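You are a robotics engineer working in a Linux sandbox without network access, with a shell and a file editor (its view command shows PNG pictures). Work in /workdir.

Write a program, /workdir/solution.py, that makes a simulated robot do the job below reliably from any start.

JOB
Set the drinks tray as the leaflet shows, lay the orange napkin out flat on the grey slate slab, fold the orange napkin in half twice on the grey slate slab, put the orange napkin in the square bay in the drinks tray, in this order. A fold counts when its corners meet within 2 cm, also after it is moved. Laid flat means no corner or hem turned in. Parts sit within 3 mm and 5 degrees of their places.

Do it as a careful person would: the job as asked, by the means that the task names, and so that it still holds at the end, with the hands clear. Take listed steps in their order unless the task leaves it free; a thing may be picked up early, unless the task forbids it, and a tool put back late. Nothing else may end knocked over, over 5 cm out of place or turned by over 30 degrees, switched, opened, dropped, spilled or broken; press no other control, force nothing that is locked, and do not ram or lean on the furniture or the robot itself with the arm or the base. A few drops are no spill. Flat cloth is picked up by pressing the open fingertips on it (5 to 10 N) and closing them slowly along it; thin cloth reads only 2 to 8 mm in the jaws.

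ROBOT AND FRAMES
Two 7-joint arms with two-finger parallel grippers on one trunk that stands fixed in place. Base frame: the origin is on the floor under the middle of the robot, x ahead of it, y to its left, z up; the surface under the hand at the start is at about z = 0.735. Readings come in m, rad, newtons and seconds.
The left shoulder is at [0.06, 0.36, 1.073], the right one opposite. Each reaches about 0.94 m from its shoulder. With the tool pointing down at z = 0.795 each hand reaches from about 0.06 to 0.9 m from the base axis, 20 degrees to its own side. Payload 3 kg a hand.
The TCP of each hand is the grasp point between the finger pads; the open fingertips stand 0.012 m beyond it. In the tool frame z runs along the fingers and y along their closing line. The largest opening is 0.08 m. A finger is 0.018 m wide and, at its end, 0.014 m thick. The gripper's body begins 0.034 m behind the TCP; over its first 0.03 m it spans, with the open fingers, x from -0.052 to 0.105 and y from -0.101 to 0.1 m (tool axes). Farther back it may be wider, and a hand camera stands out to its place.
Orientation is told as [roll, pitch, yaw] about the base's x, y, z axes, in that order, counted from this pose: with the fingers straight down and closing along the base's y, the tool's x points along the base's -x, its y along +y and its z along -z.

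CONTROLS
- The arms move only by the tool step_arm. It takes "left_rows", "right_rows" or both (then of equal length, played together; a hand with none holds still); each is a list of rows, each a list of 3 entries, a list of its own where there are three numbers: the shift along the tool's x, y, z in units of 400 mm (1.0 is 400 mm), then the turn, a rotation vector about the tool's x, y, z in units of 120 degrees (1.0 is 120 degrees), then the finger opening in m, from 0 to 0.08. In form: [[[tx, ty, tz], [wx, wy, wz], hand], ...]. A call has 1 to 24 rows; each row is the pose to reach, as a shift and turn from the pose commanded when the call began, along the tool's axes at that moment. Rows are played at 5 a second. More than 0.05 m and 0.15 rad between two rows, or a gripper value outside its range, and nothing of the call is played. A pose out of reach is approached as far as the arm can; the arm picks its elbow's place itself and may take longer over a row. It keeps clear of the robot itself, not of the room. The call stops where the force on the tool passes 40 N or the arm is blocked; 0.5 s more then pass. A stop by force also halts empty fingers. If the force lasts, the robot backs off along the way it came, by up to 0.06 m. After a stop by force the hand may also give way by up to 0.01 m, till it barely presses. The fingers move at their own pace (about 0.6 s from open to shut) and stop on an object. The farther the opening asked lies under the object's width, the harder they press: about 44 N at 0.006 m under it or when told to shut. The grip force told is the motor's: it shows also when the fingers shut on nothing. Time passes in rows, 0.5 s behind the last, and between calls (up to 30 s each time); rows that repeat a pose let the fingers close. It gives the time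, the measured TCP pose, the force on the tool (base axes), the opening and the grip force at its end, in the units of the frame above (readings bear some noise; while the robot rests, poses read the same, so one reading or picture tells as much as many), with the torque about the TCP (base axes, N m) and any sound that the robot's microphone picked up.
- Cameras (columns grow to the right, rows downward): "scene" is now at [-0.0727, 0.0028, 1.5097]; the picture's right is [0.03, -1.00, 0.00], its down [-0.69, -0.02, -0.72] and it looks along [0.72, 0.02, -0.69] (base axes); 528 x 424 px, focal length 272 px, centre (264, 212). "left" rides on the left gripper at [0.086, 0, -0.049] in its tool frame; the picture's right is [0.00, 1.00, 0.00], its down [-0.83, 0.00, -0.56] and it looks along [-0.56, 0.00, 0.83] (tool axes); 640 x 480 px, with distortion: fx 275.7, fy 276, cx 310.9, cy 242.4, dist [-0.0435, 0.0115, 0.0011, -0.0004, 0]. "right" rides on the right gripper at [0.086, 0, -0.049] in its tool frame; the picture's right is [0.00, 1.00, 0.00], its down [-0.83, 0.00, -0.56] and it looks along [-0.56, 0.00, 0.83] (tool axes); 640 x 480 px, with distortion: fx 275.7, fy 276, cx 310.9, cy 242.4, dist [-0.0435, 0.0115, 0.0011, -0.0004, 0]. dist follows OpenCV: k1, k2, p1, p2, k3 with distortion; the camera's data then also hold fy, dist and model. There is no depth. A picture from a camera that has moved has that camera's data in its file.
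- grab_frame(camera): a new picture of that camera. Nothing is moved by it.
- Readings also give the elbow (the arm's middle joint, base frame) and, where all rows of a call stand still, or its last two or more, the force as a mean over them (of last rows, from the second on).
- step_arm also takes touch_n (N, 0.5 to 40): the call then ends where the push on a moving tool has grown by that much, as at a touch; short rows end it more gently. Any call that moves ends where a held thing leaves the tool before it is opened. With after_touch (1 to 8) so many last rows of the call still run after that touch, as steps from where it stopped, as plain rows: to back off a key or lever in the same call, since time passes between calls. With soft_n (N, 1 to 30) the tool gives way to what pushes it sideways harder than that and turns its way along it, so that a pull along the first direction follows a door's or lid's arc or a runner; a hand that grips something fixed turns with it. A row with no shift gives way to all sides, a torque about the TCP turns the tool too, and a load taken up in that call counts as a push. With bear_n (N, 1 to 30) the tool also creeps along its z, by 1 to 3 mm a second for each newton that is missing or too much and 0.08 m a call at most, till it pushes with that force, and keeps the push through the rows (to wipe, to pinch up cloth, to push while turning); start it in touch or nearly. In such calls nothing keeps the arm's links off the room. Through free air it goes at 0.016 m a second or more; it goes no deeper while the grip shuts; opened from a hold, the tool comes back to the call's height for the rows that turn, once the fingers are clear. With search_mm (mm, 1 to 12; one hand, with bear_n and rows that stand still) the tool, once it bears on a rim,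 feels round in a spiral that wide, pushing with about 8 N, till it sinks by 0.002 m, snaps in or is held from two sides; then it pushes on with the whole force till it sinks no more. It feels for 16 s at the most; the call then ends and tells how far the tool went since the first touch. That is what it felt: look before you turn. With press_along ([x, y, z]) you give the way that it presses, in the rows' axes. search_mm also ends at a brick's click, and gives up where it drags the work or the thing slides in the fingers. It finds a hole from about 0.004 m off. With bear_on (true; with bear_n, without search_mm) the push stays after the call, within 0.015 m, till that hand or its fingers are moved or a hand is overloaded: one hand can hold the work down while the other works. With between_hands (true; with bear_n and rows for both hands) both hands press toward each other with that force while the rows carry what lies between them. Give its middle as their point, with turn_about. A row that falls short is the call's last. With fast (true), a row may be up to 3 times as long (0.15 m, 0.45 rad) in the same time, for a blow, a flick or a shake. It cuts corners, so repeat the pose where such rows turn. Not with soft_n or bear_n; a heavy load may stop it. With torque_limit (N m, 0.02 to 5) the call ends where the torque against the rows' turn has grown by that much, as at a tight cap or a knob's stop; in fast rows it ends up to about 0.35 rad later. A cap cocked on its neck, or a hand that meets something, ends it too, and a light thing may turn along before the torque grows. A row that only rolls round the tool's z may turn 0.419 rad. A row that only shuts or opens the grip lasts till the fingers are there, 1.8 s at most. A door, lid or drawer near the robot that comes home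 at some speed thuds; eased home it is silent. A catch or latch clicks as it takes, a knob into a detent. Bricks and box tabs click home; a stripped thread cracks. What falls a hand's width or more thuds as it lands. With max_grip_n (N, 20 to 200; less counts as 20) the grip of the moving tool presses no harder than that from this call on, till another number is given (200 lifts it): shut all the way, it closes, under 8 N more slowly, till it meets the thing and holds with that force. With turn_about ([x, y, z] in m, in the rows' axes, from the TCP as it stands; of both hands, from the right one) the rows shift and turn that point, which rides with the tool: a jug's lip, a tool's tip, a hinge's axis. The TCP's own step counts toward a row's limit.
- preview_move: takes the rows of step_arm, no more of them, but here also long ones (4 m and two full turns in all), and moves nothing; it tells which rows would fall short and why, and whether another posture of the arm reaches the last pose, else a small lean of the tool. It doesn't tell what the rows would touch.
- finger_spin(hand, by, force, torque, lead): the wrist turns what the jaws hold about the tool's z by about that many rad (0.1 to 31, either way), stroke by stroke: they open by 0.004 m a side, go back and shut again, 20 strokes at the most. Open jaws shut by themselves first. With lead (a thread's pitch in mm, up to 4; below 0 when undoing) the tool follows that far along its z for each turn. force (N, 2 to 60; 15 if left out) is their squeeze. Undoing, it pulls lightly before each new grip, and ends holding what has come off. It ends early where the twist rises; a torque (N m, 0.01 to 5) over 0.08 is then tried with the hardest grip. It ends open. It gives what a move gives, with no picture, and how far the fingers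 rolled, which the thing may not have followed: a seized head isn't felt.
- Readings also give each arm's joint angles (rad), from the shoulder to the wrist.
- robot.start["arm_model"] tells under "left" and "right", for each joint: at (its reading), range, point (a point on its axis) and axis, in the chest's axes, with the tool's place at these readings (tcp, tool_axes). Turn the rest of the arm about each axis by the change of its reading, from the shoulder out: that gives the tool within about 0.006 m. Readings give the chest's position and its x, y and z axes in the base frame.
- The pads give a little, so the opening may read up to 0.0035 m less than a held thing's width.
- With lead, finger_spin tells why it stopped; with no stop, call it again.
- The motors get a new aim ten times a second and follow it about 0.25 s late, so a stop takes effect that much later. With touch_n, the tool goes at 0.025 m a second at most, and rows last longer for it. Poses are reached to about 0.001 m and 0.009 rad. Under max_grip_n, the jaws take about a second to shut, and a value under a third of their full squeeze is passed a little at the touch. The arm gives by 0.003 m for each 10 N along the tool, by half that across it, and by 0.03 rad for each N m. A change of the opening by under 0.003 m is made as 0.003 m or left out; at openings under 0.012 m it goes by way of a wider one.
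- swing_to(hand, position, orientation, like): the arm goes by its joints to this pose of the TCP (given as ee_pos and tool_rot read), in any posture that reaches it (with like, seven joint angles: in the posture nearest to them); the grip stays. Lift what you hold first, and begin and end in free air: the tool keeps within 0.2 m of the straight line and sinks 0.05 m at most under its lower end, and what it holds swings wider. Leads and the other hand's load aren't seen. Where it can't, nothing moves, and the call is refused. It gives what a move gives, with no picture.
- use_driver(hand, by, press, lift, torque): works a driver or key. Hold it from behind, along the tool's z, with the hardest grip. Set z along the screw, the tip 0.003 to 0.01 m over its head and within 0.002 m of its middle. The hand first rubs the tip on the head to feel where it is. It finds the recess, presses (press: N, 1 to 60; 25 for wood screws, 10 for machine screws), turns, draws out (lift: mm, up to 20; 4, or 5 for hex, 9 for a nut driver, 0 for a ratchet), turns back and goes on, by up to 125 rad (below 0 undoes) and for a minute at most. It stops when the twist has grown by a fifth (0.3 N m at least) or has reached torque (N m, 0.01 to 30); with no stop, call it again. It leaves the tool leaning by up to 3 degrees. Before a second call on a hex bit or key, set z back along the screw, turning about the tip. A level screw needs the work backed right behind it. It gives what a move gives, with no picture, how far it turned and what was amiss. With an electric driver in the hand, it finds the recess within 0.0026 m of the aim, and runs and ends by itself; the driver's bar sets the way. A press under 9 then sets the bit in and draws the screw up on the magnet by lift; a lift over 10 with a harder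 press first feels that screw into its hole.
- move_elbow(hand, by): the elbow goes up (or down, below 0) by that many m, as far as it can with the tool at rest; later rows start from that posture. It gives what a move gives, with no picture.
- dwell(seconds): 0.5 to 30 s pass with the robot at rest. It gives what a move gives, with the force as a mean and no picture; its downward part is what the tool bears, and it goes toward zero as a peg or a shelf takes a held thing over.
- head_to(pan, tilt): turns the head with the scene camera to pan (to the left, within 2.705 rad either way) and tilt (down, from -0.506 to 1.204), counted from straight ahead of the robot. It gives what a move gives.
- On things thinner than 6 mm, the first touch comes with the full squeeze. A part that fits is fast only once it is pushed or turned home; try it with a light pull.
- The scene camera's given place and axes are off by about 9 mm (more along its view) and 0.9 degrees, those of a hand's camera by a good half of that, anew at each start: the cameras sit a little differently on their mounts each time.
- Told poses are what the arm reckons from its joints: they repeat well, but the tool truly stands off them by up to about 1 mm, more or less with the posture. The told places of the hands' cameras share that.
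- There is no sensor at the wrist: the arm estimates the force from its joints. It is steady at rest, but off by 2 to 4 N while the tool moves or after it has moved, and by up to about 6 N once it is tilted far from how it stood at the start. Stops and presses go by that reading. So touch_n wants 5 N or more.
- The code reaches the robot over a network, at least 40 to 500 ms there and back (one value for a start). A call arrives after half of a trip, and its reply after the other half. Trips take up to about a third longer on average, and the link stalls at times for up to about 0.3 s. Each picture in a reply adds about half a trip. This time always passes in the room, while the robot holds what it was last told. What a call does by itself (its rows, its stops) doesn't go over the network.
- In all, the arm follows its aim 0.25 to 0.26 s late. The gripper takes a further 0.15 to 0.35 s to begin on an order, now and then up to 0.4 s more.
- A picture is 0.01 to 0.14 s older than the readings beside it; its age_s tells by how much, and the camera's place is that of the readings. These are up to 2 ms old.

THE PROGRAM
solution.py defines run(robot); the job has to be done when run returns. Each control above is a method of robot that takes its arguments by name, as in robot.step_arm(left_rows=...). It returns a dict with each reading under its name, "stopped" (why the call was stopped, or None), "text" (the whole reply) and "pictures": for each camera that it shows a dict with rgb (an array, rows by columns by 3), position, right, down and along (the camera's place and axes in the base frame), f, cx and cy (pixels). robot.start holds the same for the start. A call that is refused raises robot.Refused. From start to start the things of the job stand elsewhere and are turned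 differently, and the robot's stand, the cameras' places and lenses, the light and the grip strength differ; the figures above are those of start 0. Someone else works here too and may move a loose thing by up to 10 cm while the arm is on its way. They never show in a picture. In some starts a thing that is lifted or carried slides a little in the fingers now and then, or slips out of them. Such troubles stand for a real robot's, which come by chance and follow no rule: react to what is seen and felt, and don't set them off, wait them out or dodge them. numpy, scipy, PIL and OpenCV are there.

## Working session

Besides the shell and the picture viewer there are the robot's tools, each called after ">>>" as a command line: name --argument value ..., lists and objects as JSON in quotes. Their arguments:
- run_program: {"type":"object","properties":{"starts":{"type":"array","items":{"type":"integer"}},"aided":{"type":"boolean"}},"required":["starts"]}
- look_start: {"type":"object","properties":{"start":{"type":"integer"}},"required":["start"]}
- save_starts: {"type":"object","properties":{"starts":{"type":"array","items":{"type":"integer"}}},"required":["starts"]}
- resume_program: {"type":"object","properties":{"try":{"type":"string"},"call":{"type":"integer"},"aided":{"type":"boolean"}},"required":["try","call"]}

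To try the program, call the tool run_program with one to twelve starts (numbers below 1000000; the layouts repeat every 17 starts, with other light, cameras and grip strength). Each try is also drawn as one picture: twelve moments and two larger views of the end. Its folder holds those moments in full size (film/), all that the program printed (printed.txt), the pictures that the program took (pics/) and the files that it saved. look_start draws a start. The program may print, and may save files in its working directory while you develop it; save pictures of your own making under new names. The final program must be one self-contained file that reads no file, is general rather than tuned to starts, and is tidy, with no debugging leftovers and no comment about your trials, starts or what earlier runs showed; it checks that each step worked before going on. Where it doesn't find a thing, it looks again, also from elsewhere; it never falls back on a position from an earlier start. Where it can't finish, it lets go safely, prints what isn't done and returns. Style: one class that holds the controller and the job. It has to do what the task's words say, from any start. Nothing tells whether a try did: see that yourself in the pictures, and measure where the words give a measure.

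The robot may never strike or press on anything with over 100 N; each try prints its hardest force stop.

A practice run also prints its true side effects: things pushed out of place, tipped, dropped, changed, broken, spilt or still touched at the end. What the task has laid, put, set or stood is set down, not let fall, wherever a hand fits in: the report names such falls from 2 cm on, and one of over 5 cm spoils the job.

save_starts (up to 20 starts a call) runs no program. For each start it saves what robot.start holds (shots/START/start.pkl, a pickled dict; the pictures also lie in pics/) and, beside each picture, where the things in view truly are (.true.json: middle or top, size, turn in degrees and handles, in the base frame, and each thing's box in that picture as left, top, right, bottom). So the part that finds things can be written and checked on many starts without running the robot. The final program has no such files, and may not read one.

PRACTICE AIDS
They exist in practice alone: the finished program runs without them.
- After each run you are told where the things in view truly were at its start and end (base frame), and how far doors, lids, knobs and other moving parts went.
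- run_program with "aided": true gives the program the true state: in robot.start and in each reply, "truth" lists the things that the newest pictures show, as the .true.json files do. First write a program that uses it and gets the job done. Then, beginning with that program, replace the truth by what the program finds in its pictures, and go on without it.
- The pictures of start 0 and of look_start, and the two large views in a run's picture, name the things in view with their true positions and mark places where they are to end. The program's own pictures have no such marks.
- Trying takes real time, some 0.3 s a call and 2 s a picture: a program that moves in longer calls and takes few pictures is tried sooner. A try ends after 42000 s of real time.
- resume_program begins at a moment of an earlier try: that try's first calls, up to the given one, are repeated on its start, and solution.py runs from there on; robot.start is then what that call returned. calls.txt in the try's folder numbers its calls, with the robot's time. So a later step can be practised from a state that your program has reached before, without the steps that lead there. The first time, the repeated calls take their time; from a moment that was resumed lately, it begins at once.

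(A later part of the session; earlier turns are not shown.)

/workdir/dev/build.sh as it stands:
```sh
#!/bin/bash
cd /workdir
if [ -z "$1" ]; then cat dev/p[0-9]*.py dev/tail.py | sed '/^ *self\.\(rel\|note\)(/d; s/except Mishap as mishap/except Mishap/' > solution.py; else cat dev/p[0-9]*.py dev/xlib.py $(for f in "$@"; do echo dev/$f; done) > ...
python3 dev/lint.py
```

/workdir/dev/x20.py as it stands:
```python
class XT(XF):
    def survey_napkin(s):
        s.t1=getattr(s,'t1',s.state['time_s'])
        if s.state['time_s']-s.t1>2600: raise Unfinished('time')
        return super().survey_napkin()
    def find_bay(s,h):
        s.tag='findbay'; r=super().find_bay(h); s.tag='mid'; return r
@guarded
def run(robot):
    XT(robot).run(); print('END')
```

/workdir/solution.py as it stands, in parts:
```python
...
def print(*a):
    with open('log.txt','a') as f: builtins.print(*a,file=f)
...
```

```bash
cd /workdir; cat dev/p9_fold.py dev/tail.py
```

```text
    # ------------------------------------------- folding and stowing the napkin

    @staticmethod
    def tip_pose(hand, spot, height, tilt, apart=0.0, turn=0.0):
        """The pose with the fingertips here, the jaws closing fore and aft, and the fingers tilted to point ahead."""
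        axes = rotation(turn * UP) @ rotation([0.0, -tilt, 0.0]) @ attitude(ABREAST[hand], -apart)
        return at(spot, TABLE + height) - FINGER[0][0] * axes[:, 2], axes

    def folding_pose(self, hand, spot, height, apart, turn=0.0):
        """The pose as upright and as near to this height as the reach and the room allow, and its tilt."""
        tilts = np.arange(0.0, 0.9, 0.02)
        positions, axes = map(np.array, zip(*(self.tip_pose(hand, spot, height + 0.015 * tilt, tilt, apart, turn) for tilt in tilts)))
        positions[:, 2] = np.maximum(positions[:, 2], TABLE + 0.006 - (axes[:, 2] @ HAND_CORNERS.T).min(axis=1))
        room = self.clearance(hand, positions, axes, 0.02, self.obstacles())
        best = np.argmax(5 * np.minimum(room, 0.005) + np.minimum(self.spare_reach(hand, positions, axes), 0.003))
        return self.within_reach(hand, positions[best], axes[best]), tilts[best]

    def slide_out(self, napkin, lane, overhang):
        """Draw the near hem out over the table's edge; gives its two corners."""
        self.draw_hem(napkin, NEAR, np.array([self.edge - overhang, lane]))
        depths, napkin = length(napkin.sides[[0, 2]]), self.survey_napkin()
        ends = napkin.outline[napkin.outline[:, 0] < self.edge + 0.045, 1]
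        hems = napkin.points[[1, 2], 0] - depths
        self.note((hems, self.edge))
        if len(ends) < 4 or np.abs(hems - self.edge + overhang).max() > 0.012:
            raise Mishap("the napkin's hem does not lie along the table's edge")
        hems = (hems + self.edge - overhang) / 2
        return {"right": np.array([hems[0], ends.min() + 0.002]), "left": np.array([hems[1], ends.max() - 0.003])}

    def scoop(self, lanes, strokes, apart):
        """Raise a finger of each hand under the overhanging hem and close on it, which takes all layers.

        Then each hand in turn strokes the hem out to its corner while the other one holds it.
        """
        crowded = np.ptp(list(lanes.values())) < 0.15

        def pose(hand, back, height, aside, opening=0.08):
            lean = apart[hand] + 10 * crowded * max(-aside, 0.0)
            ahead, up = (-back, height) + opening / 2 * heading(SCOOP_TILT) + FINGER[0][1] * lean * across(heading(SCOOP_TILT))
            return self.tip_pose(hand, (self.edge + ahead, lanes[hand] + SIDE[hand] * aside), up, SCOOP_TILT, lean)

        def close(hand, asides, openings):
            path = [(*pose(hand, 0.002, 0.005, aside, w), max(w - 0.004, min(openings))) for aside, w in np.broadcast(asides, openings)]
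            self.play({hand: path}, max_grip_n=20)
            if not min(openings):
                self.play({hand: path[-1:]})
                self.pinching.add(hand)
                self.check_pinches()

        self.make_room_for(next(iter(lanes)))
        for hand in lanes:
            position, axes = pose(hand, 0.05, 0.13, 0.05)
            upright = position + 0.06 * UP, attitude(ABREAST[hand])
            if not self.swing_arm(hand, *upright, EDGE_POSTURES[hand][0]):
                self.travel(hand, *upright)
                self.swing_arm(hand, *upright, EDGE_POSTURES[hand][0])
            self.swing_arm(hand, position, axes, EDGE_POSTURES[hand][1])
            self.through(hand, [pose(hand, 0.045, height, 0.05) for height in (0.06, -0.027)], 0.08, 0.025)
        for hand in reversed(lanes):
            for stops, step in ((((0.045, -0.027),), 0.02), (((0.002, -0.027), (0.002, -0.027), (0.002, 0.004)), 0.006)):
                self.through(hand, [pose(hand, *stop, -strokes[hand]) for stop in stops], step=step)
                self.check_arrival(hand, pose(hand, *stops[-1], -strokes[hand])[0])
            close(hand, -strokes[hand], np.linspace(0.08, 0.008 if self.pinching else 0.0, 20))
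        for hand in [hand for hand in lanes if strokes[hand]]:
            if hand in self.pinching:
                close(hand, -strokes[hand], [0.008])
            close(hand, np.arange(-strokes[hand], 0.001, 0.005), [0.008])
            close(hand, 0.0, [0.004, 0.0])
        self.rel('shut')
        if max(self.width(hand) for hand in lanes) > CROSSWISE:
            raise Mishap("the hem stands crosswise in the jaws")

    def take_hem(self, napkin, lane, insets, strokes, apart):
        """Get the near hem into the hands, each so far in from the corner named for it; gives the corners and the hands' lanes."""
        depth = length(napkin.sides[0])
        for overhang in OVERHANGS:
            try:
                corners = self.slide_out(napkin, lane, overhang)
                lanes = {hand: corners[side][1] - SIDE[side] * inset for hand, (side, inset) in insets.items()}
                self.scoop(lanes, strokes, apart)
                return corners, lanes
            except Mishap as mishap:
                self.note(mishap)
                self.release(insets)
                self.draw_hem(self.survey_napkin(), FAR, np.array([self.slab[0, 0] + 0.015 + depth, lane]))
                napkin = self.survey_napkin()
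                if abs(length(napkin.sides[[0, 2]]) - depth).max() > 0.012:
                    break
        raise Mishap("the hands do not get hold of the napkin's hem")

    def far_corner(self, hand, point):
        """The corner near this point where the far hem of the lying half meets its side."""
        napkin = self.see_napkin(self.look(hand), TABLE + 0.004)
        ahead, out = ((napkin.outline - point) * (1, SIDE[hand])).T if napkin else np.zeros((2, 0))
        side = out[(np.abs(ahead + 0.04) < 0.018) & (np.abs(out) < 0.045)]
        end = ahead[(np.abs(out - np.median(side) + 0.035) < 0.025) & (np.abs(ahead) < 0.045)] if len(side) else []
        if len(end) < 5:
            raise Mishap("the napkin has not followed the hands")
        return point + (np.median(end), SIDE[hand] * np.median(side))

    def folding_lane(self, width):
        """Where the middle of a napkin this wide has to lie for the right hand to fold it most upright."""
        lanes = np.arange(self.slab[0, 1] + 0.02 + width / 2, self.slab[1, 1] - 0.012 - width / 2, 0.007)
        return min(lanes, key=lambda lane: 0.1 * abs(lane - self.stage[1]) + sum(
            self.folding_pose("right", (self.slab[0, 0] + ahead, lane - width / 2 + 0.013), 0.009, 0.24)[1] for ahead in (0.115, 0.125, 0.145)))

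    def fold(self, napkin, width, strokes, apart, allowance, thickest=CROSSWISE):
        """Take the near corners over to the far ones."""
        lane = self.folding_lane(width)
        corners, lanes = self.take_hem(napkin, lane, {hand: (hand, INSET) for hand in HANDS}, strokes, apart)
        if max(self.width(hand) for hand in HANDS) > thickest:
            self.release(HANDS)
            raise Mishap("the hem is doubled over in the jaws")
        spare = {hand: self.edge - corners[hand][0] + 0.006 for hand in HANDS}

        def go(spots, stops, step, turn=0.0):
            routes = {hand: [self.folding_pose(hand, spot + ahead * heading(turn), height, apart[hand], turn)[0] for ahead, height in stops]
                      for hand, spot in spots.items()}
            self.together(routes, step)

        far, shift = self.slab[0, 0] + 0.008 + NAPKIN / 2, lane - width / 2 - corners["right"][1]
        spots = {hand: np.array([far - NAPKIN + spare[hand], lanes[hand] + shift]) for hand in HANDS}
        go(spots, ((0.055, 0.025), (0.0, 0.025), (0.04, 0.074), (0.111, 0.103)), 0.012)
        self.check_pinches()
        goals = {hand: self.far_corner(hand, np.array([far, corners[hand][1] + shift])) for hand in HANDS}
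        self.rel('apex', [])
        line = unit(goals["left"] - goals["right"])
        spots = {hand: goals[hand] - SIDE[hand] * INSET * line + spare[hand] * across(line) + allowance[hand] for hand in HANDS}
        go(spots, ((-0.05, 0.063), (-0.02, 0.03), (0.0, 0.009)), 0.008, bearing(-across(line)))
        self.rel('down')
        self.play({hand: [(*self.pose(hand), 0.02)] * 3 for hand in HANDS})
        self.pinching.clear()
        go(spots, ((0.01, 0.01), (0.02, 0.01), (0.03, 0.01), (0.02, 0.06)), 0.008, bearing(-across(line)))
        layers = 0.003 + 0.0025 * NAPKIN / width
        self.stroke((goals["left"] + goals["right"]) / 2, HEMS[FAR], ((-0.045, 0.016), (-0.022, 0.014), *[(-0.005, layers)] * 2, (0.0, 0.04)), 0.07)
        return self.check_folded(self.survey_napkin(), width, (2,) if width < NAPKIN else (1, 2))

    def check_folded(self, napkin, width, corners=()):
        """A layer that sticks out or is turned in shows in the outline's size or shape."""
        excess = length(napkin.sides[:3]) - (NAPKIN / 2, width, NAPKIN / 2)
        frame = napkin.points.astype(np.float32)
        bulge = max(abs(cv2.pointPolygonTest(frame, point.tolist(), True)) for point in napkin.outline)
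        self.note((excess, round(bulge, 4), [round(self.stagger(napkin, k), 4) for k in corners]))
        if excess.max() > 0.017 or excess.min() < -0.02 or bulge > 0.016 or any(self.stagger(napkin, k) > 0.0195 for k in corners):
            raise Mishap("the napkin's corners do not meet")
        return napkin

    def turn_napkin(self, napkin, turn, goal):
        """Press on the folded napkin's middle, turn it, and slide it to lie square at the goal."""
        place = np.array([goal[0], self.stage[1]])
        for _ in range(4):
            middle, askew = napkin.points.mean(axis=0), bearing(across(napkin.sides[3] - napkin.sides[1]) + napkin.sides[0] - napkin.sides[2])
            if not turn and abs(askew) < 0.15 and length(middle - goal) < 0.02:
                return napkin
            self.drag(middle, place, askew + np.pi / 2 * (length(napkin.sides[0]) > 0.2), turn - askew, 0.08)
            napkin, place, turn = self.survey_napkin(), goal, 0.0
        raise Mishap("the napkin does not follow the fingers")

    def find_bay(self, hand):
        """The middle of the bay, for which the tray is looked for anew if it has been moved."""
        if not self.tray_stays(self.look_down(hand, self.on_tray(BAY_MIDDLE)), 0.7):
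            self.find_tray(hand)
        return self.on_tray(BAY_MIDDLE)

    def stow(self, napkin):
        """Take the folded napkin by its four hems, near the corners, and lay it in the bay."""
        hand = "left" if self.on_tray(BAY_MIDDLE)[1] > self.tray[1] else "right"
        bay, turn = self.find_bay(hand), wrap(self.tray[2] + np.pi / 2, np.pi)
        lane = min(self.stage[1], self.shoulder[hand][1] + 0.655)
        napkin = self.turn_napkin(napkin, np.pi, np.array([self.slab[0, 0] + 0.09, lane]))
        corners, lanes = self.take_hem(napkin, lane, {hand: ("right", 0.045)}, {hand: 0.0}, {hand: 0.0})
        lane = lanes[hand]
        middle = bay + (lane - (corners["left"][1] + corners["right"][1]) / 2) * across(heading(turn))

        def over_bay(ahead, height, tilt=SCOOP_TILT):
            return self.within_reach(hand, *self.tip_pose(hand, middle + ahead * heading(turn), height, tilt, 0.0, turn))

        for route, step in (([self.tip_pose(hand, (self.edge + 0.06, lane), 0.14, SCOOP_TILT)], 0.012),
                            ([self.tip_pose(hand, (self.edge + 0.07, middle[1]), 0.15, SCOOP_TILT), over_bay(0.05, 0.155), over_bay(0.075, 0.14)], 0.02),
                            ([over_bay(0.04, 0.112), over_bay(-0.005, 0.075), over_bay(-0.046, 0.027, 0.5)], 0.01)):
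            self.through(hand, route, step=step)
            self.rel('stow', ['scene', hand])
            self.check_pinches()
            self.check_arrival(hand, route[-1][0])
        self.fingers(hand, [0.02] * 3)
        self.pinching.clear()
        self.through(hand, [over_bay(-0.086, 0.067, 0.5)], step=0.008)
        napkin = self.see_round(hand, self.find_bay(hand))
        if not napkin or not self.in_bay(self.check_folded(napkin, NAPKIN / 2).outline, -0.004).all():
            raise Mishap("the napkin does not lie within the bay")

    # ------------------------------------------------------------------ the job

    def serve_napkin(self):
        """Spread, fold and stow the napkin, beginning anew if a step spoils it."""
        self.find_slab()
        limits = itertools.cycle((DOUBLED, DOUBLED, CROSSWISE))
        while self.state["time_s"] < PATIENCE:
            try:
                folded, self.steps_done = self.steps_done > 1, 1
                napkin = self.spread_napkin(folded)
                self.steps_done = 2
                napkin = self.fold(napkin, **FIRST_FOLD, thickest=next(limits))
                napkin = self.turn_napkin(napkin, np.pi / 2, np.array([self.slab[0, 0] + 0.15, self.folding_lane(NAPKIN / 2)]))
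                napkin = self.fold(napkin, **SECOND_FOLD)
                self.steps_done = 3
                self.stow(napkin)
                return
            except Mishap as mishap:
                self.note(mishap)
                self.put_down()
        raise Unfinished("the napkin does not stay folded")

    def free_hands(self):
        """Lower what the hands hold till it touches, let go of it and bring them clear."""
        if self.pinching:
            self.put_down()
        for hand in HANDS:
            if self.held[hand]:
                part = self.carried(hand)
                for spot in self.halfway_spots(part, 0.04)[:1]:
                    self.bring(hand, self.pose(hand)[0] + spot - part.foot + 0.04 * UP, self.pose(hand)[1])
                self.move(hand, at(self.pose(hand)[0], TABLE), step=0.005, touch_n=6)
                self.let_go(hand, self.carried(hand))
        for hand in sorted(HANDS, key=lambda hand: -self.pose(hand)[0][0]):
            self.park(hand)

    def run(self):
        try:
            self.set_tray()
            self.serve_napkin()
        except (Unfinished, self.robot.Refused) as trouble:
            print(f"Not done: {', '.join(STEPS[self.steps_done:])} ({trouble})")
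        finally:
            with contextlib.suppress(self.robot.Refused):
                self.free_hands()


def run(robot):
    DrinksTrayJob(robot).run()
```

```bash
cd /workdir; cat dev/smoke.sh; dev/build.sh xp.py xf.py x20.py; timeout 550 dev/smoke.sh 2>/dev/null | cut -c1-200 | head -20
```

```text
#!/bin/bash
cd /workdir
H=0 SEE=1 FLAT=1 PATCH='J=DrinksTrayJob; J.check_folded=lambda s,n,w,*k:n; J.slide_out=lambda s,n,l,o:{"right":np.array([.497,.2]),"left":np.array([.497,.46])}; tn=J.turn_napkin; J.turn_napkin=lambda s,n,t,g:n; fc=J.far_corner; J.far_corner=lambda s,h,p:p' timeout 500 python3 dev/mock.py runs/020_start36/243top.pkl | tail -2; grep -A12 CRASH /tmp/mock/log.txt | head -30; grep MISHAP /tmp/mock/log.txt | cut -c1-120 | sed 's/\] .*//' | sort | uniq -c
H=0 SEE=1 PATCH='XF.ROUNDS=3' timeout 500 python3 dev/mock.py runs/020_start36/{235,242,243}top.pkl | tail -1; grep -A12 CRASH /tmp/mock/log.txt | head -30; grep MISHAP /tmp/mock/log.txt | cut -c1-120 | sed 's/\] .*//' | sort | uniq -c
ok 85 calls 301 s
ok 983 calls 2616 s
     16 MISHAP the hands do not get hold of the napkin's hem ['f', 'fold', 'take_hem'
     50 MISHAP the napkin's hem does not lie along the table's edge ['slide_out'
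```

```bash
cd /workdir; cat dev/mock.py | cut -c1-220 | head -90
```

```text
# smoke test: python3 dev/mock.py top1.pkl top2.pkl ... (textures advance at every release); runs solution.run with set_tray skipped
import sys,os,pickle,glob,numpy as np,cv2
files=[os.path.abspath(f) for f in sys.argv[1:]]
exec(compile(open('/workdir/solution.py').read(),'/workdir/solution.py','exec'))
os.system('rm -rf /tmp/mock; mkdir -p /tmp/mock'); os.chdir('/tmp/mock')
D=[pickle.load(open(f,'rb')) for f in files]
def rays(self, view, pixels):
    matrix = np.array([[view.focal[0], 0, view.centre[0]], [0, view.focal[1], view.centre[1]], [0, 0, 1]])
    flat = cv2.undistortPoints(np.asarray(pixels, float).reshape(-1, 1, 2), matrix, view.dist)
    return unit(at(flat.reshape(np.shape(pixels)), 1.0) @ self.frame(view)[1].T)
class R:
    class Refused(Exception): pass
    def __init__(r):
        r.start=pickle.load(open('/workdir/shots/0/start.pkl','rb')); r.start['truth']=D[0]['truth']; r.s={k:v for k,v in r.start.items() if k!='pictures'}; r.j=DrinksTrayJob(r); r.k=0; r.calls=0
    def step_arm(r,left_rows=None,right_rows=None,**o):
        r.j.state=r.s; r.s['stopped']=None; r.s['text']=''; r.calls+=1; adv=False
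        assert not(left_rows and right_rows) or len(left_rows)==len(right_rows)
        for h,rows in (('left',left_rows),('right',right_rows)):
            if not rows: continue
            assert len(rows)<=24; p,a=r.j.pose(h); lp,la=p,a; r.s['time_s']+=0.2*len(rows)+0.7
            for t,w,g in rows:
                q=p+a@np.array(t)*0.4; b=turned(a,np.array(w)*np.radians(120)); assert 0<=g<=0.08,g
                assert length(q-lp)<0.05 and length(turn_between(la,b))<0.15,(length(q-lp),length(turn_between(la,b))); lp,la=q,b
            if r.j.spare_reach(h,q,b)<-0.003: sys.stdout.write(f'short {h} {q}\n')
            q[2]=max(q[2],0.7485) if 'touch_n' in o else q[2]; r.s[h+'_ee_pos']=q.round(4).tolist(); r.s[h+'_tool_rot']=Rotation.from_matrix(b@FINGERS_DOWN).as_euler('xyz').round(3).tolist()
            adv|=h=='left' and (r.s[h+'_width']<0.01<g or 'bear_n' in o and g>0.05); r.s[h+'_width']=max(g,0.002)
        r.k=min(r.k+adv,len(D)-1); return dict(r.s)
    def swing_to(r,hand,position,orientation,like=(0,)*7):
        r.s[hand+'_ee_pos']=list(position); r.s[hand+'_tool_rot']=list(orientation); r.s[hand+'_joint angles']=list(like); r.s['stopped']=None; return dict(r.s)
    def dwell(r,seconds): return dict(r.s)
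    def grab_frame(r,camera):
        d=D[r.k]; j=r.j; j.mount=d['mount']
        if camera=='scene': return dict(pictures=r.start['pictures'],truth=d['truth'])
        j.state=d['st']; src=j.view_of(d['cam'],d['pic']); j.state=r.s; p,a=j.pose(camera)
        pic=dict(d['pic'],position=p+a@EYE,right=a@[0,1,0],down=a@[-0.83,0,-0.56],along=a@GAZE); v=j.view_of(camera,pic)
        ray=rays(j,v,np.stack(np.meshgrid(np.arange(640.),np.arange(480.)),-1)); o=j.frame(v)[0]
        pic['rgb']=j.sample(src.rgb,j.project(src,o+ray*((TABLE+0.002-o[2])/np.minimum(ray[...,2],-0.01))[...,None])).astype(np.uint8)
        return dict(pictures={camera:pic},truth=d['truth'])
def fake(s):
    for k in ('mount','white','tray'): setattr(s,k,D[0][k])
    s.parts=[p for p in D[0]['parts'] if p.seat is not None]
DrinksTrayJob.set_tray=fake
if os.environ.get('FLAT'): DrinksTrayJob.lies_flat=lambda s,n:True
if os.environ.get('SEE'): DrinksTrayJob.corner_below=lambda s,h,p,*a:s.look(h) and SimpleNamespace(point=np.array(p),meeting=np.array(p))
exec(os.environ.get('PATCH',''))
r=R(); run(r); sys.stdout.write(f'ok {r.calls} calls {r.s["time_s"]:.0f} s\n'); os.system(r"grep -v '^SHOT\|^pinch' log.txt | cut -c1-150 | head -${H:-14}")
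```

```bash
cd /workdir; dev/build.sh; wc -l solution.py; grep -n "self.note\|self.rel(\|truth\|pickle\|open(\|mishap" solution.py | head; python3 -c "import ast;ast.parse(open('solution.py').read());print('parsed')"; python3 -m pyflakes solution.py 2>&1 | head; mkdir -p dev/bak052; cp dev/p[0-9]*.py dev/tail.py dev/bak052/; cp solution.py dev/final052.py
```

```text
2047 solution.py
1057:        self.note_held(hand, part)
1093:            self.note_held(view.camera, moved)
1144:            self.note_held(hand, self.part(goal.kind, at(self.carried(hand).foot, TRAY_TOP), before.axis))
parsed
python3.13: No module named pyflakes
```

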